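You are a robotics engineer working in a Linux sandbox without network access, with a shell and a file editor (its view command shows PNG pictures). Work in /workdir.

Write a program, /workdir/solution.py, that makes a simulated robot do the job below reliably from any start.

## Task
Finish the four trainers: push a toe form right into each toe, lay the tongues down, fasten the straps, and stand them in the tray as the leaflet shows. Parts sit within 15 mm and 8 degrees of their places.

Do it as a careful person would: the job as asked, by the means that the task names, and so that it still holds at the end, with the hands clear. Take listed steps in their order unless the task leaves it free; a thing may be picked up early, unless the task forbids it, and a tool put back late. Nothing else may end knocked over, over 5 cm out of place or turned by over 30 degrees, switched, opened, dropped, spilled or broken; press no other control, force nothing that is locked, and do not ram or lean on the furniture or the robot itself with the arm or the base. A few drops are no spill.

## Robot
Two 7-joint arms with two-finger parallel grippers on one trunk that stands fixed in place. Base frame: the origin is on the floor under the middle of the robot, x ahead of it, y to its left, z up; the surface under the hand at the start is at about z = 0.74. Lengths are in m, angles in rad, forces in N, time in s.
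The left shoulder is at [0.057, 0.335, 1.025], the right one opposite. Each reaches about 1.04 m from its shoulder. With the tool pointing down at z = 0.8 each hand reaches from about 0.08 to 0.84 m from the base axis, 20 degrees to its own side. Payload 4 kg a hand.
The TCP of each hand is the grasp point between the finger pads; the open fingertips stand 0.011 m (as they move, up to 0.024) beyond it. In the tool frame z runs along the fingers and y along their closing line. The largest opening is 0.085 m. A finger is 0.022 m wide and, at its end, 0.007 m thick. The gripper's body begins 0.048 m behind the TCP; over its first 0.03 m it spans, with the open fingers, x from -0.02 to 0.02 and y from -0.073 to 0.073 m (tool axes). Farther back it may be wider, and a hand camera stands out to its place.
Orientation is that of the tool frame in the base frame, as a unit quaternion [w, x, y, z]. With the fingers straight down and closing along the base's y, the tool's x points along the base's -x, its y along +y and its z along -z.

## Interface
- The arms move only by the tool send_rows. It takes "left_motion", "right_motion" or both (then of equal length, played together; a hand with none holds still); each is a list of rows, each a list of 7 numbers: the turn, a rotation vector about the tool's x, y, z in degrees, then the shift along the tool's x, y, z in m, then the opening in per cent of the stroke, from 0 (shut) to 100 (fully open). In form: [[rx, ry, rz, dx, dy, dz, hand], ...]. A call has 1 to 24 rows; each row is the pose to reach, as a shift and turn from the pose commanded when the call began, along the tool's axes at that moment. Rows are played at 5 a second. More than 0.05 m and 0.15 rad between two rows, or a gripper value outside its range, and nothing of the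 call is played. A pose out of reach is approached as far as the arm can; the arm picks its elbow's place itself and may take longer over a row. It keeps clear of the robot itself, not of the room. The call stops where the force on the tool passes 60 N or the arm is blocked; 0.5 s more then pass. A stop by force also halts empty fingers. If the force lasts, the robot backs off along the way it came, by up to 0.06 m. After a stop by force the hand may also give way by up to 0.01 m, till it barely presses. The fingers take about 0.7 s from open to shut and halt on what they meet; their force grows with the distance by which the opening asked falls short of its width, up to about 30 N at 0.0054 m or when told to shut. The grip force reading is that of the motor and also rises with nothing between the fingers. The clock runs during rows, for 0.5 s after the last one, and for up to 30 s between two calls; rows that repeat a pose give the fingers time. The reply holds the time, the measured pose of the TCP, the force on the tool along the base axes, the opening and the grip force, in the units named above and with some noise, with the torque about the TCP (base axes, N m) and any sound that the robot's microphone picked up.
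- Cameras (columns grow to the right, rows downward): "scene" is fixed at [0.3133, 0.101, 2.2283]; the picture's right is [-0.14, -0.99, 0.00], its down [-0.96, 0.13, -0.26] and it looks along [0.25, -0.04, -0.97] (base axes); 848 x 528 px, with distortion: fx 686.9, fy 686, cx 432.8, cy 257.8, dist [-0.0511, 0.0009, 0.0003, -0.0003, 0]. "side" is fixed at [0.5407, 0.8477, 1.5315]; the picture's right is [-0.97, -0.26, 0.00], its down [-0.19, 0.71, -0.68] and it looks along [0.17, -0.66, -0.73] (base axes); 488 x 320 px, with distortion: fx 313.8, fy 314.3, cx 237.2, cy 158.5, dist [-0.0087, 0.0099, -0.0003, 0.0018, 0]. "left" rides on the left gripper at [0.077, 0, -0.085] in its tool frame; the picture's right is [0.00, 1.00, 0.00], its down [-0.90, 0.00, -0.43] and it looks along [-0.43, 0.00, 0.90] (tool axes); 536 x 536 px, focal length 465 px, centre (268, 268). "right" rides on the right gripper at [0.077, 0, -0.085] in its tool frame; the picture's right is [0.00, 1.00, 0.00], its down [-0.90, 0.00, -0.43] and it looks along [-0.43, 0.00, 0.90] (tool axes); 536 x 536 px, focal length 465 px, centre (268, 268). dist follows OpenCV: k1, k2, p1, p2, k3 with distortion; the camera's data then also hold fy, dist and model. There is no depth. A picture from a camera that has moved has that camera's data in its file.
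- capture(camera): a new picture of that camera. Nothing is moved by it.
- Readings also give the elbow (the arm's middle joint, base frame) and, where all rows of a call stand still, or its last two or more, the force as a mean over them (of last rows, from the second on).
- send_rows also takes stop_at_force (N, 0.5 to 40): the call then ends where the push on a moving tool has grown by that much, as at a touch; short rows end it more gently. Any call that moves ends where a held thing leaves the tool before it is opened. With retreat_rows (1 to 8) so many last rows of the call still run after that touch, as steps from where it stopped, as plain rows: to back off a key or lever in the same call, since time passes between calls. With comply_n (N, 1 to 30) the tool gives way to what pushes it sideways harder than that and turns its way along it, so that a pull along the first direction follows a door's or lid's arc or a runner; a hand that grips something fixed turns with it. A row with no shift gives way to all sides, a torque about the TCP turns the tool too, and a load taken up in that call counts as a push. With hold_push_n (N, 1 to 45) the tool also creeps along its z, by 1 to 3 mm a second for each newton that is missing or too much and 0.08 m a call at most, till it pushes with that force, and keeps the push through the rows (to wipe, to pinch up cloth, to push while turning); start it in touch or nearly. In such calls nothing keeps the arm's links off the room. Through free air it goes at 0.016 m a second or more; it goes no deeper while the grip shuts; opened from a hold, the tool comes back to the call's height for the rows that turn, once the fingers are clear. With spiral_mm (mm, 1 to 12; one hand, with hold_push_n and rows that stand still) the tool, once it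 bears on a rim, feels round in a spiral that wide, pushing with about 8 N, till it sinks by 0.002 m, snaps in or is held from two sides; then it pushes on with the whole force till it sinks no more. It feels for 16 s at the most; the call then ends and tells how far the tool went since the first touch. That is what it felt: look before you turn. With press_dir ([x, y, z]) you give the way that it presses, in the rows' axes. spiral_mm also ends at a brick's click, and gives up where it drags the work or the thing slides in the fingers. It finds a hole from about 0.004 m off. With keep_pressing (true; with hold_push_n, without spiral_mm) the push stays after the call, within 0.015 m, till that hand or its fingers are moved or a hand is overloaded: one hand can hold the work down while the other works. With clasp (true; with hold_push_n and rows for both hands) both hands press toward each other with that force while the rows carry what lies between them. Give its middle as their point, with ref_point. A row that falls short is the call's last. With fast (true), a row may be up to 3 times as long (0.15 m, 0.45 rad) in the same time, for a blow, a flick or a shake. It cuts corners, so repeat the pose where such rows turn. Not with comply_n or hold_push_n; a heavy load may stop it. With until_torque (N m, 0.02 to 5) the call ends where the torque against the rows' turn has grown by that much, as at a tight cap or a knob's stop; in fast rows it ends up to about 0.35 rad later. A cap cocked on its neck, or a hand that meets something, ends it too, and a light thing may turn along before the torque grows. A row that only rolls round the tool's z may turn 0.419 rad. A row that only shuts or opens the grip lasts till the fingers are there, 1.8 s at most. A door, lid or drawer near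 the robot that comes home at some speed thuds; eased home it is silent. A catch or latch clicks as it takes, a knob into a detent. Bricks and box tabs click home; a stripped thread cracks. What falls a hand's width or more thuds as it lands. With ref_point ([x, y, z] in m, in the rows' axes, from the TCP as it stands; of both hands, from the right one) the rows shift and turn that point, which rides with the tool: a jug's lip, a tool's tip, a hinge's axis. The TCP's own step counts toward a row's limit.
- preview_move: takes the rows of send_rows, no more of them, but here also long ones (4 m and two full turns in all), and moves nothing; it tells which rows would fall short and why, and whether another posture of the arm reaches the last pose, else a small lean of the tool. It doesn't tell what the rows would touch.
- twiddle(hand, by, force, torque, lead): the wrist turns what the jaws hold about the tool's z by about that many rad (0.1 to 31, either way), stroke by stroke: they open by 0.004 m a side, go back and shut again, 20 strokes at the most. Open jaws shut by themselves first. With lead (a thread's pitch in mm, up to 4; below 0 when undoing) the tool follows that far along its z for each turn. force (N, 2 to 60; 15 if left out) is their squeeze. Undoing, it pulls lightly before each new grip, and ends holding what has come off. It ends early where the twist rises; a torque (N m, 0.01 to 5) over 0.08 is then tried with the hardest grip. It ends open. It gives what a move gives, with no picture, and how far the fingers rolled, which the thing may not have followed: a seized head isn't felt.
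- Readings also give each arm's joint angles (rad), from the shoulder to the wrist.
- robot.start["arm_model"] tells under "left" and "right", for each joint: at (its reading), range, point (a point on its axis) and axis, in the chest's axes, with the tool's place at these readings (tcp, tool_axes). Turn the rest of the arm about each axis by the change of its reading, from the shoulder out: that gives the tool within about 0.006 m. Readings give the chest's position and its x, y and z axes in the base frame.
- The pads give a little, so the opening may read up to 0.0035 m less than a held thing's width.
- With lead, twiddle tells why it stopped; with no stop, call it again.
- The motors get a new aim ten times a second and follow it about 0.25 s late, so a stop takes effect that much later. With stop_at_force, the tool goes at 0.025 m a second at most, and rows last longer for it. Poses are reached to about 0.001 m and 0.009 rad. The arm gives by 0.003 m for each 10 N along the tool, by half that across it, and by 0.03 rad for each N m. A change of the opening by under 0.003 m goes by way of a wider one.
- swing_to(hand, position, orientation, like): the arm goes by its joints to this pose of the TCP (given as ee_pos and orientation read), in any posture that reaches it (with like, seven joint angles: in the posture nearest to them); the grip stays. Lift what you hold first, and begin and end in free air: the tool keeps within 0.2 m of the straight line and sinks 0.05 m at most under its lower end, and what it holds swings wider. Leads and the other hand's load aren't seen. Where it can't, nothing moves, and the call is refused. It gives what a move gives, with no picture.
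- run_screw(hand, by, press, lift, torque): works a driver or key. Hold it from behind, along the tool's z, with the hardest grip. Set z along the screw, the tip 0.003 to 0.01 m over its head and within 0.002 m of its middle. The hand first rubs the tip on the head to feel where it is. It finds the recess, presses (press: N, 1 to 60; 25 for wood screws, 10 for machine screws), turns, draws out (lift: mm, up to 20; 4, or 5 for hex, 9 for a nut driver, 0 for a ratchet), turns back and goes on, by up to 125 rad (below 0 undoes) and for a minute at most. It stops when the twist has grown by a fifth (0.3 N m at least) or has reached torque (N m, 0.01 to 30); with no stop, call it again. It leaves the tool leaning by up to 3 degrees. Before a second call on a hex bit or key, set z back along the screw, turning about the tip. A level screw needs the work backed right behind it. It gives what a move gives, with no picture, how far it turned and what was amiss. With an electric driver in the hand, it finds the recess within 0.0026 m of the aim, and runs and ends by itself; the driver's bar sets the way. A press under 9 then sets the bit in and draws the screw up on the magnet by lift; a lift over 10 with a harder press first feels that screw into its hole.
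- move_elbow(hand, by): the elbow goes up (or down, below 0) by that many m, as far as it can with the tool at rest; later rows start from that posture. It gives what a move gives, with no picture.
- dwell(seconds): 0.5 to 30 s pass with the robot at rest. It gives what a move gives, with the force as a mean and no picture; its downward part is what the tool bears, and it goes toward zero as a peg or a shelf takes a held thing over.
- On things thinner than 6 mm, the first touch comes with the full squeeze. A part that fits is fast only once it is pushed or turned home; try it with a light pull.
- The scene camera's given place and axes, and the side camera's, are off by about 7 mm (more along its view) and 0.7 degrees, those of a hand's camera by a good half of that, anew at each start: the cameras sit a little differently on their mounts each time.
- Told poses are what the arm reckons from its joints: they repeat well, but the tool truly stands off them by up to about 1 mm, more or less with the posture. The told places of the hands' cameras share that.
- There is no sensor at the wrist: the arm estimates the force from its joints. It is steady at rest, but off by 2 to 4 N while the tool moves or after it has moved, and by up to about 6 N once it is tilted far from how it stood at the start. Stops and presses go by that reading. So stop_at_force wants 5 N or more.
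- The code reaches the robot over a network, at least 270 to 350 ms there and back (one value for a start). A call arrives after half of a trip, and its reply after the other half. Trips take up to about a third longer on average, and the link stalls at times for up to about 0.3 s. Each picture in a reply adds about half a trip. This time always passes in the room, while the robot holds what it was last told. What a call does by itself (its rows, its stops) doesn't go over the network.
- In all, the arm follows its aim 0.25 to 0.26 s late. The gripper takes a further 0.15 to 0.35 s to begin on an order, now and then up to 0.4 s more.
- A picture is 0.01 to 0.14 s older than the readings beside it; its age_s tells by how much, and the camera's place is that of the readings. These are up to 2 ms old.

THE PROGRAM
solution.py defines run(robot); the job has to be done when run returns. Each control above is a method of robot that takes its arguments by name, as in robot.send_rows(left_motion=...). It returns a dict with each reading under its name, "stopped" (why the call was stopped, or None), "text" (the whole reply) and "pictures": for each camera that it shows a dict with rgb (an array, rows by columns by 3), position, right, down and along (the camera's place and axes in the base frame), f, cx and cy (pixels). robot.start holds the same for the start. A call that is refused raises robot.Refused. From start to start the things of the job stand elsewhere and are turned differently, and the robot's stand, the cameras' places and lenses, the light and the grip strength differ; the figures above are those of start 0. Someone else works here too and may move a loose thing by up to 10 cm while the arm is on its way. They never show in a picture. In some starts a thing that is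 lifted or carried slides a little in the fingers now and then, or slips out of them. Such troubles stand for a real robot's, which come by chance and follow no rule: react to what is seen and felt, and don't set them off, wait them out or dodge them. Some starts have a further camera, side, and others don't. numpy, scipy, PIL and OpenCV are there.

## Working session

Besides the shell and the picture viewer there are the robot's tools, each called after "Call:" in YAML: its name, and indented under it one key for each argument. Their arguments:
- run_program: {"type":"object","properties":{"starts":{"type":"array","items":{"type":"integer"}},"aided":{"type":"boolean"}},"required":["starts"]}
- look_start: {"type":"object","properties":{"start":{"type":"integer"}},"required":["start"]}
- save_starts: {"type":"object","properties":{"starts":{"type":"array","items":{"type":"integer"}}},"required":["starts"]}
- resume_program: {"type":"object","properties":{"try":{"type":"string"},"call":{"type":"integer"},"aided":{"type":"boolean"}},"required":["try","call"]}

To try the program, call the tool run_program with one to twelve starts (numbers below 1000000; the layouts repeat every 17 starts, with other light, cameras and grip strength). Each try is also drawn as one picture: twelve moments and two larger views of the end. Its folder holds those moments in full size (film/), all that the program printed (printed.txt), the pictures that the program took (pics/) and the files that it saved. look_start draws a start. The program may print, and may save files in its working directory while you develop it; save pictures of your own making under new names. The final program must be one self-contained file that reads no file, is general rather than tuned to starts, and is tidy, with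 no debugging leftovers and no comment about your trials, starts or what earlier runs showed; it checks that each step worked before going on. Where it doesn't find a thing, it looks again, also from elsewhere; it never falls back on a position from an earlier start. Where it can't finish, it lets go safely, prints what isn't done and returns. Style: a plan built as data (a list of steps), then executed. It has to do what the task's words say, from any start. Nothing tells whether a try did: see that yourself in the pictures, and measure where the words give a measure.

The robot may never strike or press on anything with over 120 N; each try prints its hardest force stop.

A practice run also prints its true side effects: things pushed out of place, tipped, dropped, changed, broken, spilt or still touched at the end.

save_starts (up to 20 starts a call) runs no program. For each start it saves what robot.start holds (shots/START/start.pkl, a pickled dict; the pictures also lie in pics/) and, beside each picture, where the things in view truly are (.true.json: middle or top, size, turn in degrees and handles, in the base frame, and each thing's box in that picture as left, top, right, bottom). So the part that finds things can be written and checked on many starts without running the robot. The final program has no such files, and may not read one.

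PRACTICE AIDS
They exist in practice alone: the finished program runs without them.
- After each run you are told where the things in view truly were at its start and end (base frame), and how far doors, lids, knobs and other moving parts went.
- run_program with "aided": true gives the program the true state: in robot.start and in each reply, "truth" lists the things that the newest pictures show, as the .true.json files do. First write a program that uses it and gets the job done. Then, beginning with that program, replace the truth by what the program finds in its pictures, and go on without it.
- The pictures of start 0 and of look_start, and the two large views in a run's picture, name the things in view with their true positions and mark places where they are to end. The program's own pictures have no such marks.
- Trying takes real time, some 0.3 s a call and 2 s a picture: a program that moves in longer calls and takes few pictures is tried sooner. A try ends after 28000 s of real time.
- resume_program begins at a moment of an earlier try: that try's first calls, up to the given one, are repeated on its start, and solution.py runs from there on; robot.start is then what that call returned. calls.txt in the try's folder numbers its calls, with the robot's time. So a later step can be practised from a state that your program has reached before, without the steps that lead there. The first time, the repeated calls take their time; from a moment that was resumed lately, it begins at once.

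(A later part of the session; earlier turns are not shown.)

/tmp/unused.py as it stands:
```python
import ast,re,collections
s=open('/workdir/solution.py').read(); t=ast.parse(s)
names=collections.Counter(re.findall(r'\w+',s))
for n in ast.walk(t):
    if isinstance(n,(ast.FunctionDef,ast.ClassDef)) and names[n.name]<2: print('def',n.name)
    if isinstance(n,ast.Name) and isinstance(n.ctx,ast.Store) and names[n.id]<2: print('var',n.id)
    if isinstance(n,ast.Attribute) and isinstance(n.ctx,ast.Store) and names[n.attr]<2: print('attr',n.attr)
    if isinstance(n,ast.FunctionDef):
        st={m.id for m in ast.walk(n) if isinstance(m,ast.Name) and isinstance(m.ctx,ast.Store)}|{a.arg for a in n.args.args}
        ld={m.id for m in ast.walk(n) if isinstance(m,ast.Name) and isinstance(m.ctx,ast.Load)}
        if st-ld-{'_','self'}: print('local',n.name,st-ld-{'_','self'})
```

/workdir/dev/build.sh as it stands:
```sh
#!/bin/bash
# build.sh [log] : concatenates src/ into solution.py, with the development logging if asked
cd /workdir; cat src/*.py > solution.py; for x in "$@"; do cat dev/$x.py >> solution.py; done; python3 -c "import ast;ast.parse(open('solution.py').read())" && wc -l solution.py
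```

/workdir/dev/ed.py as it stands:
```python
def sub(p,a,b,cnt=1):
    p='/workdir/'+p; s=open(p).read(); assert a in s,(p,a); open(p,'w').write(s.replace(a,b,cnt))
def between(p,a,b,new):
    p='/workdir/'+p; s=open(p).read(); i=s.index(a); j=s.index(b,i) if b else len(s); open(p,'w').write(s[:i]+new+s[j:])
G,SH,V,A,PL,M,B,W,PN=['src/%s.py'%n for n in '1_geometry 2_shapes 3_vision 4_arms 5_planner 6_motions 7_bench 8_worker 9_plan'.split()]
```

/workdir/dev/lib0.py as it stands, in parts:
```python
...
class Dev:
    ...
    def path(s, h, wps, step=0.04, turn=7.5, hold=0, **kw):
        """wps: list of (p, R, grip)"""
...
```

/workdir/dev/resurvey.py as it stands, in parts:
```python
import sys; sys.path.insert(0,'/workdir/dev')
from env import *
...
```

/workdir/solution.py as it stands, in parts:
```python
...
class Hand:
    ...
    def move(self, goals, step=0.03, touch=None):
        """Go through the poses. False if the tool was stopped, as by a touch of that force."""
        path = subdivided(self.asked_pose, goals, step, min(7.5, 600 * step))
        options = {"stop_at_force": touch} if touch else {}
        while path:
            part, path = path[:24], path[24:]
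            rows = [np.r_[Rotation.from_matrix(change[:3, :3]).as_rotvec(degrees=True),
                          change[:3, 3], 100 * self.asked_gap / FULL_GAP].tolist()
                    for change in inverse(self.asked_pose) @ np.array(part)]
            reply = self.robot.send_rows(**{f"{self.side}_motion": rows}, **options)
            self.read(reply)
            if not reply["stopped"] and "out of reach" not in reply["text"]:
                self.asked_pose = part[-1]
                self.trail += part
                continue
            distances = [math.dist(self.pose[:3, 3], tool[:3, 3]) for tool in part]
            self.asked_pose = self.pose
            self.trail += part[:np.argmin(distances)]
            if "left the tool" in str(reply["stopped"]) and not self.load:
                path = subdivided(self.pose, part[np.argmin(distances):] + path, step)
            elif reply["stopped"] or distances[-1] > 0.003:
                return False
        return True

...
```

Call:
run_program:
  starts: [159,163,164,168,134,100,121,156]
  aided: true

```text
start 159: the program ran to its end; ended at 1447 s after 622 calls; force stops 0; side effects: none; picture: runs/045_start159/film.png
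truly, at the start (base frame, m): pair tray middle [0.711, 0.089, 0.752], turned -91.0 degrees; blue left trainer middle [0.698, 0.365, 0.793], turned -90.0 degrees; toe form middle [0.905, 0.494, 0.76], turned 179.0 degrees; blue right trainer middle [0.71, 0.528, 0.793], turned -77.0 degrees; toe form middle [0.893, 0.297, 0.76], turned 179.0 degrees; green left trainer middle [0.685, -0.331, 0.793], turned -94.0 degrees; toe form middle [0.902, -0.191, 0.76], turned -101.0 degrees; green right trainer middle [0.679, -0.201, 0.793], turned -95.0 degrees; toe form middle [0.969, -0.318, 0.76], turned -8.0 degrees; blue left strap end middle [0.702, 0.288, 0.88], turned to 68.8 degrees (shut 0.0, open 70.0); blue left inner collar middle [0.664, 0.337, 0.812], turned to -0.0 degrees (shut 0.0, open 28.0); blue left strap middle [0.701, 0.306, 0.824], turned to 86.0 degrees (shut 0.0, open 88.0); green right strap end middle [0.689, -0.124, 0.88], turned to 68.8 degrees (shut 0.0, open 70.0); blue left outer collar middle [0.663, 0.394, 0.812], turned to -0.0 degrees (shut 0.0, open 28.0); blue left tongue middle [0.722, 0.366, 0.845], turned to 60.0 degrees (shut 0.0, open 75.0); green right inner collar middle [0.646, -0.17, 0.812], turned to -0.0 degrees (shut 0.0, open 28.0)
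truly, at the end (base frame, m): pair tray middle [0.711, 0.089, 0.752], turned -91.0 degrees; blue left trainer middle [0.711, 0.243, 0.798], turned -91.0 degrees; toe form middle [0.76, 0.142, 0.788], turned -91.0 degrees; blue right trainer middle [0.709, 0.141, 0.798], turned -90.0 degrees; toe form middle [0.762, 0.241, 0.788], turned -89.0 degrees; green left trainer middle [0.711, 0.034, 0.798], turned -92.0 degrees; toe form middle [0.762, 0.031, 0.788], turned -91.0 degrees; green right trainer middle [0.708, -0.069, 0.798], turned -91.0 degrees; toe form middle [0.759, -0.068, 0.788], turned -92.0 degrees; blue left outer collar middle [0.677, 0.272, 0.817], turned to -0.0 degrees (shut 0.0, open 28.0); blue left inner collar middle [0.677, 0.215, 0.817], turned to -0.0 degrees (shut 0.0, open 28.0); blue left tongue middle [0.707, 0.243, 0.825], turned to -0.0 degrees (shut 0.0, open 75.0); blue left strap middle [0.714, 0.225, 0.83], turned to -0.0 degrees (shut 0.0, open 88.0); blue left strap end middle [0.715, 0.275, 0.816], turned to -0.0 degrees (shut 0.0, open 70.0); blue right inner collar middle [0.675, 0.169, 0.817], turned to -0.0 degrees (shut 0.0, open 28.0); blue right strap middle [0.712, 0.158, 0.83], turned to -0.0 degrees (shut 0.0, open 88.0)
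truly, parts that move: blue left strap end turns from 0 (shut) to 70 (open) degrees: 68.8 at the start, -0 to 69.7 on the way, -0 at the end; blue left inner collar turns from 0 (shut) to 28 (open) degrees: -0 at the start, -0 to 12.6 on the way, -0 at the end; blue left strap turns from 0 (shut) to 88 (open) degrees: 86 at the start, -0 to 87.1 on the way, -0 at the end; green right strap end turns from 0 (shut) to 70 (open) degrees: 68.8 at the start, -0 to 70.1 on the way, -0 at the end; blue left outer collar turns from 0 (shut) to 28 (open) degrees: -0 at the start, -0 to 9.8 on the way, -0 at the end; blue left tongue turns from 0 (shut) to 75 (open) degrees: 60 at the start, -0 to 62.6 on the way, -0 at the end; green right inner collar turns from 0 (shut) to 28 (open) degrees: -0 at the start, -0 to 12.6 on the way, -0 at the end; green left strap end turns from 0 (shut) to 70 (open) degrees: 68.8 at the start, -0 to 69.5 on the way, -0 at the end
; cpu 84

start 163: the program ran to its end; ended at 1614 s after 676 calls; force stops 0; side effects: none; picture: runs/045_start163/film.png
truly, at the start (base frame, m): pair tray middle [0.713, 0.081, 0.752], turned -89.0 degrees; blue left trainer middle [0.696, 0.371, 0.793], turned -92.0 degrees; toe form middle [0.93, 0.508, 0.76], turned 112.0 degrees; blue right trainer middle [0.694, 0.565, 0.793], turned -4.0 degrees; toe form middle [0.895, 0.356, 0.76], turned -178.0 degrees; green left trainer middle [0.697, -0.374, 0.793], turned -80.0 degrees; toe form middle [0.893, -0.19, 0.76], turned 3.0 degrees; green right trainer middle [0.701, -0.232, 0.793], turned -93.0 degrees; toe form middle [0.952, -0.3, 0.76], turned 88.0 degrees; green right strap end middle [0.708, -0.155, 0.88], turned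 to 68.8 degrees (shut 0.0, open 70.0); blue left strap end middle [0.696, 0.294, 0.88], turned to 68.8 degrees (shut 0.0, open 70.0); green right inner collar middle [0.667, -0.203, 0.812], turned to -0.0 degrees (shut 0.0, open 28.0); green right outer collar middle [0.665, -0.26, 0.812], turned to -0.0 degrees (shut 0.0, open 28.0); green right tongue middle [0.725, -0.234, 0.845], turned to 60.0 degrees (shut 0.0, open 75.0); blue left inner collar middle [0.66, 0.345, 0.812], turned to -0.0 degrees (shut 0.0, open 28.0); green right strap middle [0.706, -0.173, 0.824], turned to 86.0 degrees (shut 0.0, open 88.0)
truly, at the end (base frame, m): pair tray middle [0.713, 0.081, 0.752], turned -89.0 degrees; blue left trainer middle [0.71, 0.235, 0.798], turned -89.0 degrees; toe form middle [0.763, 0.137, 0.788], turned -90.0 degrees; blue right trainer middle [0.711, 0.135, 0.798], turned -89.0 degrees; toe form middle [0.761, 0.234, 0.788], turned -87.0 degrees; green left trainer middle [0.712, 0.026, 0.798], turned -90.0 degrees; toe form middle [0.765, -0.074, 0.788], turned -91.0 degrees; green right trainer middle [0.714, -0.077, 0.798], turned -89.0 degrees; toe form middle [0.763, 0.025, 0.788], turned -88.0 degrees; blue left outer collar middle [0.675, 0.263, 0.817], turned to -0.0 degrees (shut 0.0, open 28.0); blue left inner collar middle [0.676, 0.206, 0.817], turned to -0.0 degrees (shut 0.0, open 28.0); blue left tongue middle [0.705, 0.235, 0.825], turned to -0.0 degrees (shut 0.0, open 75.0); blue left strap end middle [0.712, 0.267, 0.816], turned to -0.0 degrees (shut 0.0, open 70.0); blue left strap middle [0.713, 0.217, 0.83], turned to -0.0 degrees (shut 0.0, open 88.0); blue right inner collar middle [0.676, 0.162, 0.817], turned to -0.0 degrees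 (shut 0.0, open 28.0); blue right strap middle [0.714, 0.152, 0.83], turned to -0.0 degrees (shut 0.0, open 88.0)
truly, parts that move: green right strap end turns from 0 (shut) to 70 (open) degrees: 68.8 at the start, -0 to 69.3 on the way, -0 at the end; blue left strap end turns from 0 (shut) to 70 (open) degrees: 68.8 at the start, -0 to 69.2 on the way, -0 at the end; green right inner collar turns from 0 (shut) to 28 (open) degrees: -0 at the start, -0 to 11.9 on the way, -0 at the end; green right outer collar turns from 0 (shut) to 28 (open) degrees: -0 at the start, -0 to 10.8 on the way, -0 at the end; green right tongue turns from 0 (shut) to 75 (open) degrees: 60 at the start, -0 to 61.8 on the way, -0 at the end; blue left inner collar turns from 0 (shut) to 28 (open) degrees: -0 at the start, -0 to 11.6 on the way, -0 at the end; green right strap turns from 0 (shut) to 88 (open) degrees: 86 at the start, -0 to 86.7 on the way, -0 at the end; blue left strap turns from 0 (shut) to 88 (open) degrees: 86 at the start, -0 to 86.4 on the way, -0 at the end
 cpu 103

start 164: the program ran to its end; ended at 1549 s after 673 calls; force stops 0; side effects: none; picture: runs/045_start164/film.png
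truly, at the start (base frame, m): pair tray middle [0.648, 0.071, 0.752], turned -90.0 degrees; blue left trainer middle [0.65, 0.363, 0.793], turned -88.0 degrees; toe form middle [0.874, 0.5, 0.76], turned 179.0 degrees; blue right trainer middle [0.639, 0.498, 0.793], turned -97.0 degrees; toe form middle [0.837, 0.295, 0.76], turned -168.0 degrees; green left trainer middle [0.636, -0.366, 0.793], turned -97.0 degrees; toe form middle [0.847, -0.214, 0.76], turned 13.0 degrees; green right trainer middle [0.646, -0.235, 0.793], turned -95.0 degrees; toe form middle [0.894, -0.39, 0.76], turned 179.0 degrees; green right strap end middle [0.655, -0.159, 0.88], turned to 68.8 degrees (shut 0.0, open 70.0); green right inner collar middle [0.613, -0.205, 0.812], turned to -0.0 degrees (shut 0.0, open 28.0); green right strap middle [0.653, -0.176, 0.824], turned to 86.0 degrees (shut 0.0, open 88.0); green right outer collar middle [0.609, -0.262, 0.812], turned to -0.0 degrees (shut 0.0, open 28.0); green right tongue middle [0.669, -0.238, 0.845], turned to 60.0 degrees (shut 0.0, open 75.0); green left outer collar middle [0.605, -0.332, 0.812], turned to -0.0 degrees (shut 0.0, open 28.0); blue left strap end middle [0.656, 0.286, 0.88], turned to 68.8 degrees (shut 0.0, open 70.0)
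truly, at the end (base frame, m): pair tray middle [0.648, 0.071, 0.752], turned -90.0 degrees; blue left trainer middle [0.647, 0.228, 0.798], turned -91.0 degrees; toe form middle [0.698, 0.226, 0.788], turned -88.0 degrees; blue right trainer middle [0.648, 0.126, 0.798], turned -90.0 degrees; toe form middle [0.698, 0.127, 0.788], turned -92.0 degrees; green left trainer middle [0.647, 0.019, 0.798], turned -90.0 degrees; toe form middle [0.697, 0.018, 0.788], turned -88.0 degrees; green right trainer middle [0.647, -0.084, 0.798], turned -91.0 degrees; toe form middle [0.698, -0.084, 0.788], turned -94.0 degrees; blue left outer collar middle [0.613, 0.257, 0.817], turned to -0.0 degrees (shut 0.0, open 28.0); blue left inner collar middle [0.612, 0.2, 0.817], turned to -0.0 degrees (shut 0.0, open 28.0); blue left tongue middle [0.643, 0.228, 0.825], turned to -0.0 degrees (shut 0.0, open 75.0); blue left strap end middle [0.651, 0.26, 0.816], turned to -0.0 degrees (shut 0.0, open 70.0); blue left strap middle [0.65, 0.21, 0.83], turned to -0.0 degrees (shut 0.0, open 88.0); blue right inner collar middle [0.613, 0.154, 0.817], turned to -0.0 degrees (shut 0.0, open 28.0); blue right strap middle [0.651, 0.143, 0.83], turned to -0.0 degrees (shut 0.0, open 88.0)
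truly, parts that move: green right strap end turns from 0 (shut) to 70 (open) degrees: 68.8 at the start, -0 to 69.2 on the way, -0 at the end; green right inner collar turns from 0 (shut) to 28 (open) degrees: -0 at the start, -0 to 13.2 on the way, -0 at the end; green right strap turns from 0 (shut) to 88 (open) degrees: 86 at the start, -0 to 86.5 on the way, -0 at the end; green right outer collar turns from 0 (shut) to 28 (open) degrees: -0 at the start, -0 to 10.7 on the way, -0 at the end; green right tongue turns from 0 (shut) to 75 (open) degrees: 60 at the start, -0 to 61.5 on the way, -0 at the end; green left outer collar turns from 0 (shut) to 28 (open) degrees: -0 at the start, -0 to 10.4 on the way, -0 at the end; blue left strap end turns from 0 (shut) to 70 (open) degrees: 68.8 at the start, -0 to 69.7 on the way, -0 at the end; blue left inner collar turns from 0 (shut) to 28 (open) degrees: -0 at the start, -0 to 11 on the way, -0 at the end
; cpu 97

start 168: the program ran to its end; ended at 1603 s after 671 calls; force stops 0; side effects: none; picture: runs/045_start168/film.png
truly, at the start (base frame, m): pair tray middle [0.635, 0.075, 0.752], turned 87.0 degrees; blue left trainer middle [0.652, 0.367, 0.793], turned -84.0 degrees; toe form middle [0.965, 0.516, 0.76], turned 110.0 degrees; blue right trainer middle [0.641, 0.495, 0.793], turned -92.0 degrees; toe form middle [0.915, 0.379, 0.76], turned 84.0 degrees; green left trainer middle [0.638, -0.4, 0.793], turned -90.0 degrees; toe form middle [0.901, -0.209, 0.76], turned -125.0 degrees; green right trainer middle [0.652, -0.216, 0.793], turned -96.0 degrees; toe form middle [0.903, -0.379, 0.76], turned -138.0 degrees; green right strap end middle [0.662, -0.139, 0.88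], turned to 68.8 degrees (shut 0.0, open 70.0); green right inner collar middle [0.62, -0.185, 0.812], turned to -0.0 degrees (shut 0.0, open 28.0); green right outer collar middle [0.615, -0.241, 0.812], turned to -0.0 degrees (shut 0.0, open 28.0); green right tongue middle [0.675, -0.219, 0.845], turned to 60.0 degrees (shut 0.0, open 75.0); green right strap middle [0.66, -0.157, 0.824], turned to 86.0 degrees (shut 0.0, open 88.0); green left outer collar middle [0.603, -0.37, 0.812], turned to -0.0 degrees (shut 0.0, open 28.0); blue left strap end middle [0.663, 0.29, 0.88], turned to 68.8 degrees (shut 0.0, open 70.0)
truly, at the end (base frame, m): pair tray middle [0.647, 0.076, 0.752], turned 90.0 degrees; blue left trainer middle [0.645, -0.076, 0.798], turned 90.0 degrees; toe form middle [0.594, -0.075, 0.788], turned 89.0 degrees; blue right trainer middle [0.645, 0.025, 0.798], turned 89.0 degrees; toe form middle [0.594, 0.023, 0.788], turned 87.0 degrees; green left trainer middle [0.644, 0.131, 0.798], turned 90.0 degrees; toe form middle [0.597, 0.229, 0.788], turned 90.0 degrees; green right trainer middle [0.647, 0.232, 0.798], turned 90.0 degrees; toe form middle [0.593, 0.132, 0.788], turned 90.0 degrees; green right strap end middle [0.644, 0.264, 0.816], turned to -0.0 degrees (shut 0.0, open 70.0); green right strap middle [0.644, 0.215, 0.83], turned to -0.0 degrees (shut 0.0, open 88.0); green right tongue middle [0.651, 0.233, 0.825], turned to -0.0 degrees (shut 0.0, open 75.0); green right outer collar middle [0.681, 0.261, 0.817], turned to -0.0 degrees (shut 0.0, open 28.0); green left strap middle [0.641, 0.148, 0.83], turned to -0.0 degrees (shut 0.0, open 88.0); green right inner collar middle [0.682, 0.205, 0.817], turned to -0.0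 degrees (shut 0.0, open 28.0); green left tongue middle [0.649, 0.13, 0.825], turned to -0.0 degrees (shut 0.0, open 75.0)
truly, parts that move: green right strap end turns from 0 (shut) to 70 (open) degrees: 68.8 at the start, -0 to 69.9 on the way, -0 at the end; green right inner collar turns from 0 (shut) to 28 (open) degrees: -0 at the start, -0 to 12.3 on the way, -0 at the end; green right outer collar turns from 0 (shut) to 28 (open) degrees: -0 at the start, -0 to 10.8 on the way, -0 at the end; green right tongue turns from 0 (shut) to 75 (open) degrees: 60 at the start, -0 to 61.1 on the way, -0 at the end; green right strap turns from 0 (shut) to 88 (open) degrees: 86 at the start, -0 to 87.3 on the way, -0 at the end; green left outer collar turns from 0 (shut) to 28 (open) degrees: -0 at the start, -0 to 11.1 on the way, -0 at the end; blue left strap end turns from 0 (shut) to 70 (open) degrees: 68.8 at the start, -0 to 69.3 on the way, -0 at the end; blue left inner collar turns from 0 (shut) to 28 (open) degrees: -0 at the start, -0 to 10.8 on the way, -0 at the end
 cpu 113

start 134: the program ran to its end; ended at 1428 s after 576 calls; force stops 0; side effects: none; picture: runs/045_start134/film.png
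truly, at the start (base frame, m): pair tray middle [0.635, 0.075, 0.752], turned 87.0 degrees; blue left trainer middle [0.652, 0.367, 0.793], turned -84.0 degrees; toe form middle [0.965, 0.516, 0.76], turned 110.0 degrees; blue right trainer middle [0.641, 0.495, 0.793], turned -92.0 degrees; toe form middle [0.915, 0.379, 0.76], turned 84.0 degrees; green left trainer middle [0.638, -0.4, 0.793], turned -90.0 degrees; toe form middle [0.901, -0.209, 0.76], turned -125.0 degrees; green right trainer middle [0.652, -0.216, 0.793], turned -96.0 degrees; toe form middle [0.903, -0.379, 0.76], turned -138.0 degrees; blue left strap end middle [0.663, 0.29, 0.88], turned to 68.8 degrees (shut 0.0, open 70.0); blue left inner collar middle [0.62, 0.335, 0.812], turned to -0.0 degrees (shut 0.0, open 28.0); blue left strap middle [0.661, 0.308, 0.824], turned to 86.0 degrees (shut 0.0, open 88.0); blue left tongue middle [0.676, 0.37, 0.845], turned to 60.0 degrees (shut 0.0, open 75.0); blue left outer collar middle [0.614, 0.392, 0.812], turned to -0.0 degrees (shut 0.0, open 28.0); green right strap end middle [0.662, -0.139, 0.88], turned to 68.8 degrees (shut 0.0, open 70.0); green right outer collar middle [0.615, -0.241, 0.812], turned to -0.0 degrees (shut 0.0, open 28.0)
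truly, at the end (base frame, m): pair tray middle [0.635, 0.075, 0.752], turned 87.0 degrees; blue left trainer middle [0.623, -0.08, 0.798], turned 87.0 degrees; toe form middle [0.573, -0.076, 0.788], turned 89.0 degrees; blue right trainer middle [0.629, 0.023, 0.798], turned 88.0 degrees; toe form middle [0.578, 0.023, 0.788], turned 86.0 degrees; green left trainer middle [0.634, 0.127, 0.798], turned 87.0 degrees; toe form middle [0.589, 0.231, 0.788], turned 90.0 degrees; green right trainer middle [0.642, 0.23, 0.798], turned 87.0 degrees; toe form middle [0.585, 0.129, 0.788], turned 88.0 degrees; green right strap end middle [0.641, 0.262, 0.816], turned to -0.0 degrees (shut 0.0, open 70.0); green right strap middle [0.639, 0.213, 0.83], turned to -0.0 degrees (shut 0.0, open 88.0); green right tongue middle [0.647, 0.231, 0.825], turned to -0.0 degrees (shut 0.0, open 75.0); green right outer collar middle [0.678, 0.258, 0.817], turned to -0.0 degrees (shut 0.0, open 28.0); green left strap middle [0.632, 0.145, 0.83], turned to -0.0 degrees (shut 0.0, open 88.0); green right inner collar middle [0.676, 0.201, 0.817], turned to -0.0 degrees (shut 0.0, open 28.0); green left tongue middle [0.638, 0.126, 0.825], turned to -0.0 degrees (shut 0.0, open 75.0)
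truly, parts that move: blue left strap end turns from 0 (shut) to 70 (open) degrees: 68.8 at the start, -0 to 69.1 on the way, -0 at the end; blue left inner collar turns from 0 (shut) to 28 (open) degrees: -0 at the start, -0 to 10.7 on the way, -0 at the end; blue left strap turns from 0 (shut) to 88 (open) degrees: 86 at the start, -0 to 86.4 on the way, -0 at the end; blue left tongue turns from 0 (shut) to 75 (open) degrees: 60 at the start, -0 to 61.7 on the way, -0 at the end; blue left outer collar turns from 0 (shut) to 28 (open) degrees: -0 at the start, -0 to 10.1 on the way, -0 at the end; green right strap end turns from 0 (shut) to 70 (open) degrees: 68.8 at the start, -0 to 69.6 on the way, -0 at the end; green right outer collar turns from 0 (shut) to 28 (open) degrees: -0 at the start, -0 to 10.8 on the way, -0 at the end; blue right outer collar turns from 0 (shut) to 28 (open) degrees: -0 at the start, -0 to 10.6 on the way, -0 at the end
; cpu 87

start 100: the program ran to its end; ended at 1435 s after 589 calls; force stops 0; side effects: none; picture: runs/045_start100/film.png
truly, at the start (base frame, m): pair tray middle [0.635, 0.075, 0.752], turned 87.0 degrees; blue left trainer middle [0.652, 0.367, 0.793], turned -84.0 degrees; toe form middle [0.965, 0.516, 0.76], turned 110.0 degrees; blue right trainer middle [0.641, 0.495, 0.793], turned -92.0 degrees; toe form middle [0.915, 0.379, 0.76], turned 84.0 degrees; green left trainer middle [0.638, -0.4, 0.793], turned -90.0 degrees; toe form middle [0.901, -0.209, 0.76], turned -125.0 degrees; green right trainer middle [0.652, -0.216, 0.793], turned -96.0 degrees; toe form middle [0.903, -0.379, 0.76], turned -138.0 degrees; green right strap end middle [0.662, -0.139, 0.88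], turned to 68.8 degrees (shut 0.0, open 70.0); green right inner collar middle [0.62, -0.185, 0.812], turned to -0.0 degrees (shut 0.0, open 28.0); green right strap middle [0.66, -0.157, 0.824], turned to 86.0 degrees (shut 0.0, open 88.0); blue right strap end middle [0.646, 0.572, 0.88], turned to 68.8 degrees (shut 0.0, open 70.0); green right outer collar middle [0.615, -0.241, 0.812], turned to -0.0 degrees (shut 0.0, open 28.0); green right tongue middle [0.675, -0.219, 0.845], turned to 60.0 degrees (shut 0.0, open 75.0); blue right inner collar middle [0.607, 0.524, 0.812], turned to -0.0 degrees (shut 0.0, open 28.0)
truly, at the end (base frame, m): pair tray middle [0.635, 0.075, 0.752], turned 87.0 degrees; blue left trainer middle [0.626, -0.075, 0.798], turned 87.0 degrees; toe form middle [0.574, -0.068, 0.788], turned 87.0 degrees; blue right trainer middle [0.631, 0.024, 0.798], turned 87.0 degrees; toe form middle [0.58, 0.025, 0.788], turned 85.0 degrees; green left trainer middle [0.636, 0.131, 0.798], turned 87.0 degrees; toe form middle [0.594, 0.231, 0.788], turned 85.0 degrees; green right trainer middle [0.638, 0.233, 0.798], turned 87.0 degrees; toe form middle [0.585, 0.135, 0.788], turned 89.0 degrees; green right strap end middle [0.636, 0.266, 0.816], turned to -0.0 degrees (shut 0.0, open 70.0); green right strap middle [0.634, 0.216, 0.83], turned to -0.0 degrees (shut 0.0, open 88.0); green right tongue middle [0.642, 0.234, 0.825], turned to 0.3 degrees (shut 0.0, open 75.0); green right outer collar middle [0.674, 0.261, 0.817], turned to -0.0 degrees (shut 0.0, open 28.0); green left strap middle [0.634, 0.149, 0.83], turned to -0.0 degrees (shut 0.0, open 88.0); green right inner collar middle [0.671, 0.204, 0.817], turned to -0.0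 degrees (shut 0.0, open 28.0); green left tongue middle [0.64, 0.13, 0.825], turned to -0.0 degrees (shut 0.0, open 75.0)
truly, parts that move: green right strap end turns from 0 (shut) to 70 (open) degrees: 68.8 at the start, -0 to 69.1 on the way, -0 at the end; green right inner collar turns from 0 (shut) to 28 (open) degrees: -0 at the start, -0 to 12.6 on the way, -0 at the end; green right strap turns from 0 (shut) to 88 (open) degrees: 86 at the start, -0 to 86.3 on the way, -0 at the end; blue right strap end turns from 0 (shut) to 70 (open) degrees: 68.8 at the start, -0 to 69.8 on the way, -0 at the end; green right outer collar turns from 0 (shut) to 28 (open) degrees: -0 at the start, -0 to 10.6 on the way, -0 at the end; green right tongue turns from 0 (shut) to 75 (open) degrees: 60 at the start, -0 to 60 on the way, 0.3 at the end; blue right inner collar turns from 0 (shut) to 28 (open) degrees: -0 at the start, -0 to 11.1 on the way, -0 at the end; green left outer collar turns from 0 (shut) to 28 (open) degrees: -0 at the start, -0 to 10.4 on the way, -0 at the end
; cpu 98

start 121: the program ran to its end; ended at 1621 s after 673 calls; force stops 0; side effects: none; picture: runs/045_start121/film.png
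truly, at the start (base frame, m): pair tray middle [0.651, 0.089, 0.752], turned -91.0 degrees; blue left trainer middle [0.661, 0.386, 0.793], turned -87.0 degrees; toe form middle [0.848, 0.585, 0.76], turned -87.0 degrees; blue right trainer middle [0.646, 0.547, 0.793], turned -110.0 degrees; toe form middle [0.846, 0.326, 0.76], turned 178.0 degrees; green left trainer middle [0.655, -0.377, 0.793], turned -68.0 degrees; toe form middle [0.85, -0.163, 0.76], turned -3.0 degrees; green right trainer middle [0.637, -0.209, 0.793], turned -97.0 degrees; toe form middle [0.969, -0.263, 0.76], turned -88.0 degrees; green right strap end middle [0.65, -0.133, 0.88], turned to 68.8 degrees (shut 0.0, open 70.0); green right inner collar middle [0.606, -0.177, 0.812], turned to -0.0 degrees (shut 0.0, open 28.0); green right tongue middle [0.661, -0.213, 0.845], turned to 60.0 degrees (shut 0.0, open 75.0); green right outer collar middle [0.599, -0.234, 0.812], turned to -0.0 degrees (shut 0.0, open 28.0); green right strap middle [0.647, -0.151, 0.824], turned to 86.0 degrees (shut 0.0, open 88.0); blue left strap end middle [0.667, 0.309, 0.88], turned to 68.8 degrees (shut 0.0, open 70.0); green left outer collar middle [0.612, -0.363, 0.812], turned to -0.0 degrees (shut 0.0, open 28.0)
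truly, at the end (base frame, m): pair tray middle [0.651, 0.089, 0.752], turned -91.0 degrees; blue left trainer middle [0.652, 0.244, 0.798], turned -91.0 degrees; toe form middle [0.701, 0.143, 0.788], turned -93.0 degrees; blue right trainer middle [0.651, 0.143, 0.798], turned -91.0 degrees; toe form middle [0.703, 0.242, 0.788], turned -90.0 degrees; green left trainer middle [0.65, 0.037, 0.798], turned -90.0 degrees; toe form middle [0.698, -0.066, 0.788], turned -90.0 degrees; green right trainer middle [0.648, -0.066, 0.798], turned -91.0 degrees; toe form middle [0.698, 0.033, 0.788], turned -88.0 degrees; blue left outer collar middle [0.618, 0.273, 0.817], turned to -0.0 degrees (shut 0.0, open 28.0); blue left inner collar middle [0.617, 0.216, 0.817], turned to -0.0 degrees (shut 0.0, open 28.0); blue left tongue middle [0.648, 0.244, 0.825], turned to -0.0 degrees (shut 0.0, open 75.0); blue left strap middle [0.655, 0.226, 0.83], turned to -0.0 degrees (shut 0.0, open 88.0); blue left strap end middle [0.656, 0.276, 0.816], turned to -0.0 degrees (shut 0.0, open 70.0); blue right inner collar middle [0.616, 0.171, 0.817], turned to -0.0 degrees (shut 0.0, open 28.0); blue right strap middle [0.654, 0.16, 0.83], turned to -0.0 degrees (shut 0.0, open 88.0)
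truly, parts that move: green right strap end turns from 0 (shut) to 70 (open) degrees: 68.8 at the start, -0 to 70.2 on the way, -0 at the end; green right inner collar turns from 0 (shut) to 28 (open) degrees: -0 at the start, -0 to 12.9 on the way, -0 at the end; green right tongue turns from 0 (shut) to 75 (open) degrees: 60 at the start, -0 to 62 on the way, -0 at the end; green right outer collar turns from 0 (shut) to 28 (open) degrees: -0 at the start, -0 to 10.6 on the way, -0 at the end; green right strap turns from 0 (shut) to 88 (open) degrees: 86 at the start, -0 to 87.7 on the way, -0 at the end; blue left strap end turns from 0 (shut) to 70 (open) degrees: 68.8 at the start, -0 to 69.4 on the way, -0 at the end; green left outer collar turns from 0 (shut) to 28 (open) degrees: -0 at the start, -0 to 10.5 on the way, -0 at the end; blue left inner collar turns from 0 (shut) to 28 (open) degrees: -0 at the start, -0 to 11.7 on the way, -0 at the end
; cpu 95

start 156: the program ran to its end; ended at 1220 s after 527 calls; force stops 0; side effects: none; picture: runs/045_start156/film.png
truly, at the start (base frame, m): pair tray middle [0.661, 0.083, 0.752], turned -90.0 degrees; blue left trainer middle [0.648, 0.397, 0.793], turned -86.0 degrees; toe form middle [0.966, 0.453, 0.76], turned 133.0 degrees; blue right trainer middle [0.628, 0.585, 0.793], turned -73.0 degrees; toe form middle [0.891, 0.305, 0.76], turned -169.0 degrees; green left trainer middle [0.642, -0.363, 0.793], turned -97.0 degrees; toe form middle [0.851, -0.193, 0.76], turned -1.0 degrees; green right trainer middle [0.643, -0.199, 0.793], turned -94.0 degrees; toe form middle [0.886, -0.339, 0.76], turned 127.0 degrees; blue left strap end middle [0.657, 0.32, 0.88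], turned to 68.8 degrees (shut 0.0, open 70.0); green right strap end middle [0.651, -0.122, 0.88], turned to 68.8 degrees (shut 0.0, open 70.0); blue left inner collar middle [0.616, 0.367, 0.812], turned to -0.0 degrees (shut 0.0, open 28.0); green right outer collar middle [0.607, -0.226, 0.812], turned to -0.0 degrees (shut 0.0, open 28.0); blue left strap middle [0.655, 0.338, 0.824], turned to 86.0 degrees (shut 0.0, open 88.0); green right inner collar middle [0.61, -0.169, 0.812], turned to -0.0 degrees (shut 0.0, open 28.0); green right tongue middle [0.667, -0.201, 0.845], turned to 60.0 degrees (shut 0.0, open 75.0)
truly, at the end (base frame, m): pair tray middle [0.661, 0.083, 0.752], turned -90.0 degrees; blue left trainer middle [0.66, 0.237, 0.798], turned -90.0 degrees; toe form middle [0.71, 0.139, 0.788], turned -91.0 degrees; blue right trainer middle [0.66, 0.138, 0.798], turned -89.0 degrees; toe form middle [0.711, 0.234, 0.788], turned -88.0 degrees; green left trainer middle [0.66, 0.027, 0.798], turned -89.0 degrees; toe form middle [0.712, -0.074, 0.788], turned -91.0 degrees; green right trainer middle [0.661, -0.076, 0.798], turned -89.0 degrees; toe form middle [0.712, 0.026, 0.788], turned -88.0 degrees; blue left outer collar middle [0.625, 0.266, 0.817], turned to -0.0 degrees (shut 0.0, open 28.0); blue left inner collar middle [0.625, 0.209, 0.817], turned to -0.0 degrees (shut 0.0, open 28.0); blue left tongue middle [0.655, 0.237, 0.825], turned to -0.0 degrees (shut 0.0, open 75.0); blue left strap end middle [0.662, 0.269, 0.816], turned to -0.0 degrees (shut 0.0, open 70.0); blue left strap middle [0.662, 0.219, 0.83], turned to -0.0 degrees (shut 0.0, open 88.0); blue right inner collar middle [0.624, 0.165, 0.817], turned to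 -0.0 degrees (shut 0.0, open 28.0); blue right strap middle [0.662, 0.155, 0.83], turned to -0.0 degrees (shut 0.0, open 88.0)
truly, parts that move: blue left strap end turns from 0 (shut) to 70 (open) degrees: 68.8 at the start, -0 to 69.9 on the way, -0 at the end; green right strap end turns from 0 (shut) to 70 (open) degrees: 68.8 at the start, -0 to 69.4 on the way, -0 at the end; blue left inner collar turns from 0 (shut) to 28 (open) degrees: -0 at the start, -0 to 13.2 on the way, -0 at the end; green right outer collar turns from 0 (shut) to 28 (open) degrees: -0 at the start, -0 to 10.7 on the way, -0 at the end; blue left strap turns from 0 (shut) to 88 (open) degrees: 86 at the start, -0 to 87.4 on the way, -0 at the end; green right inner collar turns from 0 (shut) to 28 (open) degrees: -0 at the start, -0 to 11.6 on the way, -0 at the end; green right tongue turns from 0 (shut) to 75 (open) degrees: 60 at the start, -0 to 65.3 on the way, -0 at the end; blue left tongue turns from 0 (shut) to 75 (open) degrees: 60 at the start, -0 to 62.6 on the way, -0 at the end
; cpu 70
```

```bash
cd /workdir; for r in runs/045_*; do echo "== $r"; grep -h "leant\|REFUSED\|blocked\|INHAND\|trainer: \|bay: \|down: \|fastened: \|out of reach\|thud" $r/printed.txt | sed -E 's/ +/ /g; s/F\[[^]]*\]//; s/; the commanded.*//; s/ trainer//' | cut -c1-150; done
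```

```text
== runs/045_start100
 INHAND #123 t326 insert_form:1924 l [0.634 0.497 0.856] g47.5  inhand [-1. -0. -1.] dtilt 10 dyaw -0
 INHAND #211 t543 carry_form:1906 r [0.586 0.132 0.823] g44.7  inhand [ -6. 10. -36.] dtilt 9 dyaw 23
toe form in the blue left: the right hand was stopped on its way
 INHAND #479 t1159 move_shoe:2213 r [ 0.641 -0.211 0.855] g62.5  inhand [-22. 5. -51.] dtilt -0 dyaw -5
green right in its bay: the right hand has no proper hold
 INHAND #480 t1160 recover:1884 r [ 0.641 -0.21 0.858] g12.7  inhand [-23. -0. -55.] dtilt -0 dyaw -4
== runs/045_start121
 INHAND #39 t122 insert_form:1924 r [ 0.649 -0.379 0.855] g47.2  inhand [ 0. -0. -0.] dtilt 21 dyaw 0
 INHAND #94 t267 carry_form:1906 l [0.856 0.395 0.852] g45.2  inhand [ -1. -69. -72.] dtilt -0 dyaw -87
toe form in the blue right: the left hand was stopped on its way
 INHAND #111 t301 carry_form:1906 l [0.828 0.526 0.849] g44.6  inhand [ 8. -11. -69.] dtilt -8 dyaw 19
toe form in the blue right: the left hand was stopped on its way
 INHAND #128 t337 carry_form:1906 l [0.65 0.557 0.978] g43.9  inhand [ 116. -18. -108.] dtilt 51 dyaw -111
toe form in the blue right: the left hand was stopped on its way
 INHAND #143 t369 carry_form:1906 l [0.708 0.251 0.943] g1.3  inhand [ 5. -11. -24.] dtilt 52 dyaw -158
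 INHAND #163 t419 carry_form:1906 l [0.672 0.145 0.825] g58.7  inhand [ 0. -1. -10.] dtilt -41 dyaw 48
 INHAND #164 t421 carry_form:1906 l [0.668 0.145 0.831] g58.7  inhand [ 0. -1. -10.] dtilt -51 dyaw 2
 INHAND #188 t474 insert_form:1924 l [0.65 0.58 0.853] g47.2  inhand [ 0. -0. -0.] dtilt 22 dyaw 0
 INHAND #271 t684 carry_form:1906 r [ 0.814 -0.034 0.832] g45.2  inhand [-25. -97. -56.] dtilt -0 dyaw 25
toe form in the green right: the right hand was stopped on its way
 INHAND #272 t686 recover:1884 r [ 0.816 -0.039 0.832] g45.2  inhand [-22. -92. -56.] dtilt -0 dyaw 25
 INHAND #308 t775 insert_form:1924 r [ 0.631 -0.208 0.855] g47.5  inhand [1. 0. 1.] dtilt 13 dyaw 1
 INHAND #387 t962 insert_form:1924 l [0.655 0.386 0.855] g47.5  inhand [ 1. 1. -0.] dtilt 10 dyaw -0
 INHAND #546 t1343 move_shoe:2213 r [ 0.653 -0.375 0.895] g0.0  inhand [-16. 2. -91.] dtilt -0 dyaw 2
green left in its bay: the right hand was stopped on its way
 INHAND #586 t1432 move_shoe:2213 r [ 0.625 -0.205 0.864] g15.2  inhand [ -7. -0. -61.] dtilt -0 dyaw -2
green right in its bay: the right hand has no proper hold
== runs/045_start134
 INHAND #54 t159 insert_form:1924 r [ 0.631 -0.37 0.855] g47.5  inhand [ 2. 0. -0.] dtilt 11 dyaw -1
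== runs/045_start156
 INHAND #78 t221 insert_form:1924 l [0.622 0.583 0.855] g47.5  inhand [ 2. 1. -1.] dtilt 17 dyaw 1
 INHAND #148 t388 insert_form:1924 r [ 0.636 -0.362 0.856] g47.5  inhand [ 0. -1. 0.] dtilt 21 dyaw 0
 INHAND #213 t531 insert_form:1924 l [0.643 0.395 0.856] g47.3  inhand [-1. 1. -0.] dtilt 24 dyaw 0
 INHAND #278 t680 insert_form:1924 r [ 0.639 -0.197 0.854] g47.5  inhand [ 1. -1. 0.] dtilt 24 dyaw 1
== runs/045_start159
 INHAND #119 t322 insert_form:1924 l [0.683 0.513 0.856] g47.7  inhand [ 1. -0. -0.] dtilt 13 dyaw -0
 INHAND #169 t433 insert_form:1924 r [ 0.679 -0.332 0.854] g47.1  inhand [ 0. -0. 1.] dtilt 20 dyaw -0
 INHAND #265 t651 insert_form:1924 r [ 0.678 -0.202 0.854] g48.5  inhand [-5. 1. -1.] dtilt 10 dyaw 2
== runs/045_start163
 INHAND #89 t253 carry_form:1906 l [0.783 0.224 0.853] g45.1  inhand [ 4. -10. -64.] dtilt -3 dyaw 13
toe form in the blue right: the left hand was stopped on its way
 INHAND #106 t295 carry_form:1906 l [0.773 0.136 0.811] g50.4  inhand [-2. -0. 6.] dtilt 7 dyaw 1
 INHAND #126 t342 insert_form:1924 l [0.693 0.558 0.856] g47.3  inhand [ 1. -0. -0.] dtilt 21 dyaw 1
 INHAND #231 t606 insert_form:1924 r [ 0.691 -0.375 0.855] g48.0  inhand [ 1. -0. 0.] dtilt 9 dyaw -1
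 INHAND #309 t789 carry_form:1906 r [0.77 0.03 0.808] g47.5  inhand [-1. -0. -4.] dtilt 20 dyaw 1
 INHAND #310 t790 move_form:1913 r [0.77 0.03 0.796] g47.5  inhand [-1. -1. -3.] dtilt 8 dyaw 0
 INHAND #329 t830 insert_form:1924 r [ 0.686 -0.23 0.855] g48.0  inhand [ 1. -0. -0.] dtilt 8 dyaw 0
 INHAND #421 t1038 insert_form:1924 l [0.69 0.37 0.856] g47.3  inhand [-0. 1. -0.] dtilt 10 dyaw -1
== runs/045_start164
 INHAND #91 t251 insert_form:1924 r [ 0.631 -0.365 0.855] g47.5  inhand [ 1. -1. -1.] dtilt 10 dyaw -1
 INHAND #164 t426 carry_form:1906 l [0.743 0.198 0.883] g44.6  inhand [ 1. -82. -101.] dtilt -9 dyaw -1
toe form in the blue right: the left hand was stopped on its way
 INHAND #293 t721 carry_form:1906 r [ 0.74 -0.086 0.887] g44.6  inhand [ -2. 100. -110.] dtilt -18 dyaw 1
toe form in the green right: the right hand was stopped on its way
 INHAND #294 t722 recover:1884 r [ 0.738 -0.084 0.879] g44.6  inhand [ -0. 100. -101.] dtilt -19 dyaw 1
 INHAND #331 t803 insert_form:1924 r [ 0.639 -0.234 0.855] g47.2  inhand [ 0. -0. -0.] dtilt 8 dyaw 1
== runs/045_start168
 INHAND #49 t145 carry_form:1906 r [ 0.72 -0.304 0.917] g45.1  inhand [129. 38. -61.] dtilt -20 dyaw -1
toe form in the green left: the right hand was stopped on its way
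 INHAND #67 t188 carry_form:1906 r [0.642 0.023 0.809] g52.8  inhand [-1. -8. 1.] dtilt 31 dyaw -6
 INHAND #86 t232 carry_form:1906 r [ 0.715 -0.088 0.944] g43.5  inhand [ 24. -6. -160.] dtilt -16 dyaw 26
toe form in the green left: the right hand was stopped on its way
 INHAND #87 t234 recover:1884 r [ 0.713 -0.083 0.943] g44.8  inhand [ 26. -12. -158.] dtilt -16 dyaw 25
 INHAND #143 t366 insert_form:1924 r [ 0.636 -0.372 0.855] g48.0  inhand [ 1. 1. -1.] dtilt 9 dyaw 0
 INHAND #211 t537 insert_form:1924 l [0.634 0.496 0.855] g48.0  inhand [ 2. -0. -1.] dtilt 10 dyaw -0
 INHAND #275 t684 carry_form:1906 l [0.71 0.187 0.862] g44.0  inhand [ 10. -33. -77.] dtilt -19 dyaw -53
toe form in the blue left: the left hand was stopped on its way
 INHAND #276 t686 recover:1884 l [0.706 0.185 0.854] g44.8  inhand [ 11. -33. -68.] dtilt -19 dyaw -54
 INHAND #312 t767 insert_form:1924 l [0.646 0.367 0.856] g48.0  inhand [ 1. -0. -1.] dtilt 8 dyaw -1
 INHAND #358 t872 carry_form:1906 r [ 0.755 -0.079 0.881] g44.8  inhand [ 110. -41. -105.] dtilt -0 dyaw -10
toe form in the green right: the right hand was stopped on its way
 INHAND #396 t956 insert_form:1924 r [ 0.645 -0.215 0.856] g48.0  inhand [ 1. 0. -0.] dtilt 8 dyaw 0
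```

```bash
cd /workdir && cat dev/d.sh; dev/d.sh 045_start100 476 482 | cut -c1-190; echo; dev/d.sh 045_start121 542 548| cut -c1-190; echo; dev/d.sh 045_start121 583 587| cut -c1-190; grep -n -A22 "^def shoe_moves" src/6_*.py; sed -n 1,45p src/2_*.py
```

```text
#!/bin/bash
# d.sh run from to : detail lines
awk -v a=$2 -v b=$3 '{n=substr($1,2)+0; if(n>=a&&n<=b) print}' /workdir/runs/$1/detail.txt | sed -E 's/ trainer \([^)]*\)//; s/ z0.740 tilt0//; s/ +/ /g; s/\. / /g; s/\.\]/]/g'
#477 t1155 move_shoe:2209 r [ 0.64 -0.212 0.804] g85.3 F[0.4, -0.3, -0.9] | green right err(0.3,1.6,-0.1) T/S [-0.0, -0.0] form [50 1 43] t1 y-3
#478 t1157 move_shoe:2210 r [ 0.641 -0.212 0.805] g73.2 F[0.3, -3.2, 1.2] | green right err(0.3,-0.4,0.9) T/S [-0.0, -0.0] form [51 2 43] t1 y-2
#479 t1159 move_shoe:2213 r [ 0.641 -0.211 0.855] g62.5 F[0.3, 0.0, -0.3] inhand [-22 5 -51] dtilt -0 dyaw -5 | green right err(21.3,-8.4,4.9) T/S [-0.0, -0.0] form [44 3 43] t0 y-3
#480 t1160 recover:1884 r [ 0.641 -0.21 0.858] g12.7 F[-1.2, -0.8, 2.2] inhand [-23 -0 -55] dtilt -0 dyaw -4 | green right err(21.3,-3.4,3.9) T/S [0.1, -0.0] form [44 3 43] t0 y-3
#481 t1162 put_back:1877 r [ 0.641 -0.21 0.858] g12.7 F[-0.8, -0.4, 1.2] inhand [-23 -0 -55] dtilt -0 dyaw -4 | green right err(22.3,-3.4,3.9) T/S [0.1, -0.0] form [45 4 43] t0 y-3
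#482 t1164 let_go:1863 r [ 0.641 -0.21 0.858] g85.3 F[0.5, 0.0, -1.5] | green right err(21.3,-3.4,2.9) T/S [0.6, -0.0] form [44 3 43] t0 y-4

#542 t1334 move_shoe:2207 r [ 0.653 -0.376 0.864] g85.1 F[-1.3, 0.2, 0.4] | green left err(0.2,0.6,0.0) T/S [-0.0, -0.0] form [50 -0 43] t1 y2
#544 t1338 move_shoe:2209 r [ 0.653 -0.375 0.804] g85.1 F[0.5, 0.3, 0.6] | green left err(0.2,0.6,0.0) T/S [-0.0, -0.0] form [50 -0 43] t1 y2
#545 t1340 move_shoe:2210 r [ 0.653 -0.375 0.804] g73.3 F[1.1, -0.3, 1.3] | green left err(0.2,0.6,0.0) T/S [-0.0, -0.0] form [50 -1 43] t1 y2
#546 t1343 move_shoe:2213 r [ 0.653 -0.375 0.895] g0.0 F[0.2, 2.0, 0.7] inhand [-16 2 -91] dtilt -0 dyaw 2 | green left err(15.2,3.6,-2.0) T/S [-0.0, -0.0] form [49 -5 43] t1 y2
#547 t1344 recover:1884 r [ 0.653 -0.375 0.894] g0.0 F[-0.3, 1.2, -0.6] inhand [-16 2 -90] dtilt -0 dyaw 2 | green left err(15.2,3.6,-2.0) T/S [-0.0, -0.0] form [49 -5 43] t1 y2
#548 t1347 let_go:1863 r [ 0.653 -0.375 0.894] g85.1 F[0.1, 1.5, -1.4] | green left err(15.2,3.6,-2.0) T/S [-0.0, -0.0] form [49 -5 43] t1 y2

#584 t1428 move_shoe:2209 r [ 0.624 -0.205 0.803] g85.1 F[0.1, 0.0, -1.0] | green right err(0.6,0.3,-0.2) T/S [-0.0, -0.0] form [52 1 43] t1 y0
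#585 t1430 move_shoe:2210 r [ 0.624 -0.206 0.804] g73.3 F[-0.3, -0.4, 0.6] | green right err(-0.4,-0.7,-0.2) T/S [-0.0, -0.0] form [51 2 43] t1 y0
#586 t1432 move_shoe:2213 r [ 0.625 -0.205 0.864] g15.2 F[-4.2, -1.4, 14.0] inhand [ -7 -0 -61] dtilt -0 dyaw -2 | green right err(5.6,-1.7,1.8) T/S [-0.0, -0.0] form [49 0 43] t1 y0
#587 t1434 recover:1884 r [ 0.625 -0.206 0.866] g1.3 F[-0.8, 0.9, 4.7] inhand [ -7 0 -62] dtilt -0 dyaw -2 | green right err(5.6,-1.7,1.8) T/S [-0.0, -0.0] form [49 1 43] t1 y0
292:def shoe_moves(hand, shoe, goal, grips, heights):
293-    """Grip a shoe, take it at one of the heights to a goal, turning either way, and let go."""
294-    shortest = wrapped(heading(goal) - heading(shoe.pose))
295-    swings = [shortest] + ([shortest - math.copysign(360, shortest)] if abs(shortest) > 100 else [])
296-    for grip, height, swing in itertools.product(grips, heights, swings):
297-        begin, end = shoe.pose @ grip.tool, goal @ grip.tool
298-        if not (hand.arm.reaches(begin) and hand.arm.reaches(end)):
299-            continue
300-        shares = np.linspace(0, 1, 2 + int(abs(swing) / 20))
301-        way = [hand.arm.drawn_in(level(*(shoe.pose + share * (goal - shoe.pose))[:2, 3],
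302-                                       heading(shoe.pose) + share * swing, TABLE_Z + height)
303-                                 @ grip.tool) for share in shares]
304-        clear = min(height, 0.035)
305-        load = replace(shoe, pose=inverse(grip.tool))
306-        yield motion(grip.cost + 10 * height + abs(swing) / 360, hand,
307-                     [Leg([over(hand, begin, 0.06)], grip.opening, shoe),
308-                      Leg([begin], grip.opening, shoe),
309-                      Leg([shifted(begin, z=clear), way[0]], grip.width),
310-                      Leg(way[1:], grip.width, load=load),
311-                      Leg([shifted(end, z=clear), end], grip.width),
312-                      Leg([end, over(hand, end, 0.06)], grip.opening, replace(shoe, pose=goal))],
313-                     (grip, goal))
314-
# ------------------------------------------------------------------------------------ shapes

SOLE = [(-113, 0), (-110, 15), (-100, 29), (-85, 37), (-65, 38), (-40, 38), (-10, 40), (20, 42),
        (50, 43), (80, 38), (100, 30), (114, 17), (121, 0)]
UPPER = [(-103, 0), (-98, 16), (-80, 28), (-50, 34), (-20, 38), (20, 39), (50, 38), (80, 32),
         (100, 22), (113, 0)]
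COLLAR = [(-113, 0, 102), (-109, 11, 101), (-97, 19, 96), (-80, 23, 86), (-60, 28, 81),
          (-45, 31, 85), (-30, 33, 88), (-10, 33, 81), (10, 30, 73), (24, 17, 69), (30, 0, 68)]
OPENING = [(-104, 0, 102), (-100, 9, 99), (-80, 15, 86), (-60, 19, 81), (-45, 22, 85),
           (-30, 25, 88), (-10, 26, 80), (5, 22, 73), (18, 14, 68), (24, 0, 66)]
INSOLE = [(-100, 0), (-98, 16), (-80, 26), (-50, 27), (-20, 28), (20, 33), (100, 30)]
TOE_MESH = [(68, 0, 57), (66, 11, 56), (58, 20, 56), (50, 26, 54), (70, 25, 51), (90, 19, 49),
            (102, 10, 48), (106, 0, 48)]
TOE_MIDDLE = mm(81, 0, 52)
TONGUE = [(0, 0, 0), (-8, 22, 3), (-11, 27, 30), (-10, 27, 50), (-7, 16, 66), (-3, 0, 73)]
STRAP_OPEN = [(38, 62), (54, 80), (65, 111), (84, 130), (85, 150), (70, 173)]
STRAP_SHUT = [(39, 62), (34, 80), (20, 92), (0, 96), (-20, 92), (-34, 80), (-40, 60)]
FORM_SECTIONS = [(-57.5, 15.3, 39.2), (-45, 21.1, 38.8), (-30, 25.4, 37.7), (-15, 29.3, 36),
                 (0, 30.1, 33.5), (15, 29.8, 30.4), (30, 27.9, 26.8), (42, 23.3, 22.5),
                 (50, 17.5, 17.5), (55, 10.1, 10.4), (57.5, 5.1, 1.3)]
FORM_ARCHES = [np.array([mm(x, width * math.cos(t), height * abs(math.sin(t)) ** 1.22)
                         for t in np.linspace(0, math.pi, 11)])
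               for x, width, height in FORM_SECTIONS]
FORM_SHELL = skin(*FORM_ARCHES)
# The air holes in a form's tail, from the middle of its sticker.
TAIL_HOLES = ring([(-6.7, 7.6, -1.5), (-17, 7.4, -2.5), (-4.4, 14.7, -8.5), (-14, 13, -9.5)])
# Other ways for a form to lie than on its base; from its nose it settles on its base.
UPTURN = pose(mm(2.5, 0, 32), turn("y", 11) @ turn("x", 180))
UPTURNED_BULK = carry(UPTURN, np.vstack([FORM_SHELL, skin(*(arch[::10] for arch in FORM_ARCHES))]))
ON_SIDE = pose(mm(0, 20, 0), turn("x", 90))
ON_NOSE = pose(mm(57, 0, 3), turn("y", 59)) @ pose(mm(-57, 0, 0))
WAIST = 0.048  # the opening at which a form is held
RIM = 0.058  # the same for an upturned form
WAIST_HEIGHT = 0.016  # just under its shoulders, which keep it from sliding out
FORK = 0.038  # the opening that fits round a form's rear without squeezing it
FORM_SPREAD = 47  # mm from its middle at which a form bears on the table, on the whole
FORM_LINE = 1.5  # mm toward a shoe's inner side at which a form lies straight in the toe
HOME = 4.5  # mm short of the toe within which a form counts as pushed right in
TRAY_HALF = mm(131, 212)
TRAY_HEIGHT = 0.024
TRAY_FLOOR = 0.005
BAY_WIDTH = 0.104


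def disc(x, z, radius):
```

```bash
cd /workdir && cat > /tmp/e3.py <<'E'
import sys; sys.path.insert(0,'/workdir/dev')
from ed import *
sub(A,'''            reply = self.robot.send_rows(**{f"{self.side}_motion": rows}, **options)
''','''            try:
                reply = self.robot.send_rows(**{f"{self.side}_motion": rows}, **options)
            except self.robot.Refused:
                return False
''')
E
python3 /tmp/e3.py; dev/build.sh && awk 'length>100' solution.py | wc -l && python3 /tmp/unused.py; rm -rf src_v13; cp -r src src_v13
```

```text
2381 solution.py
0
```

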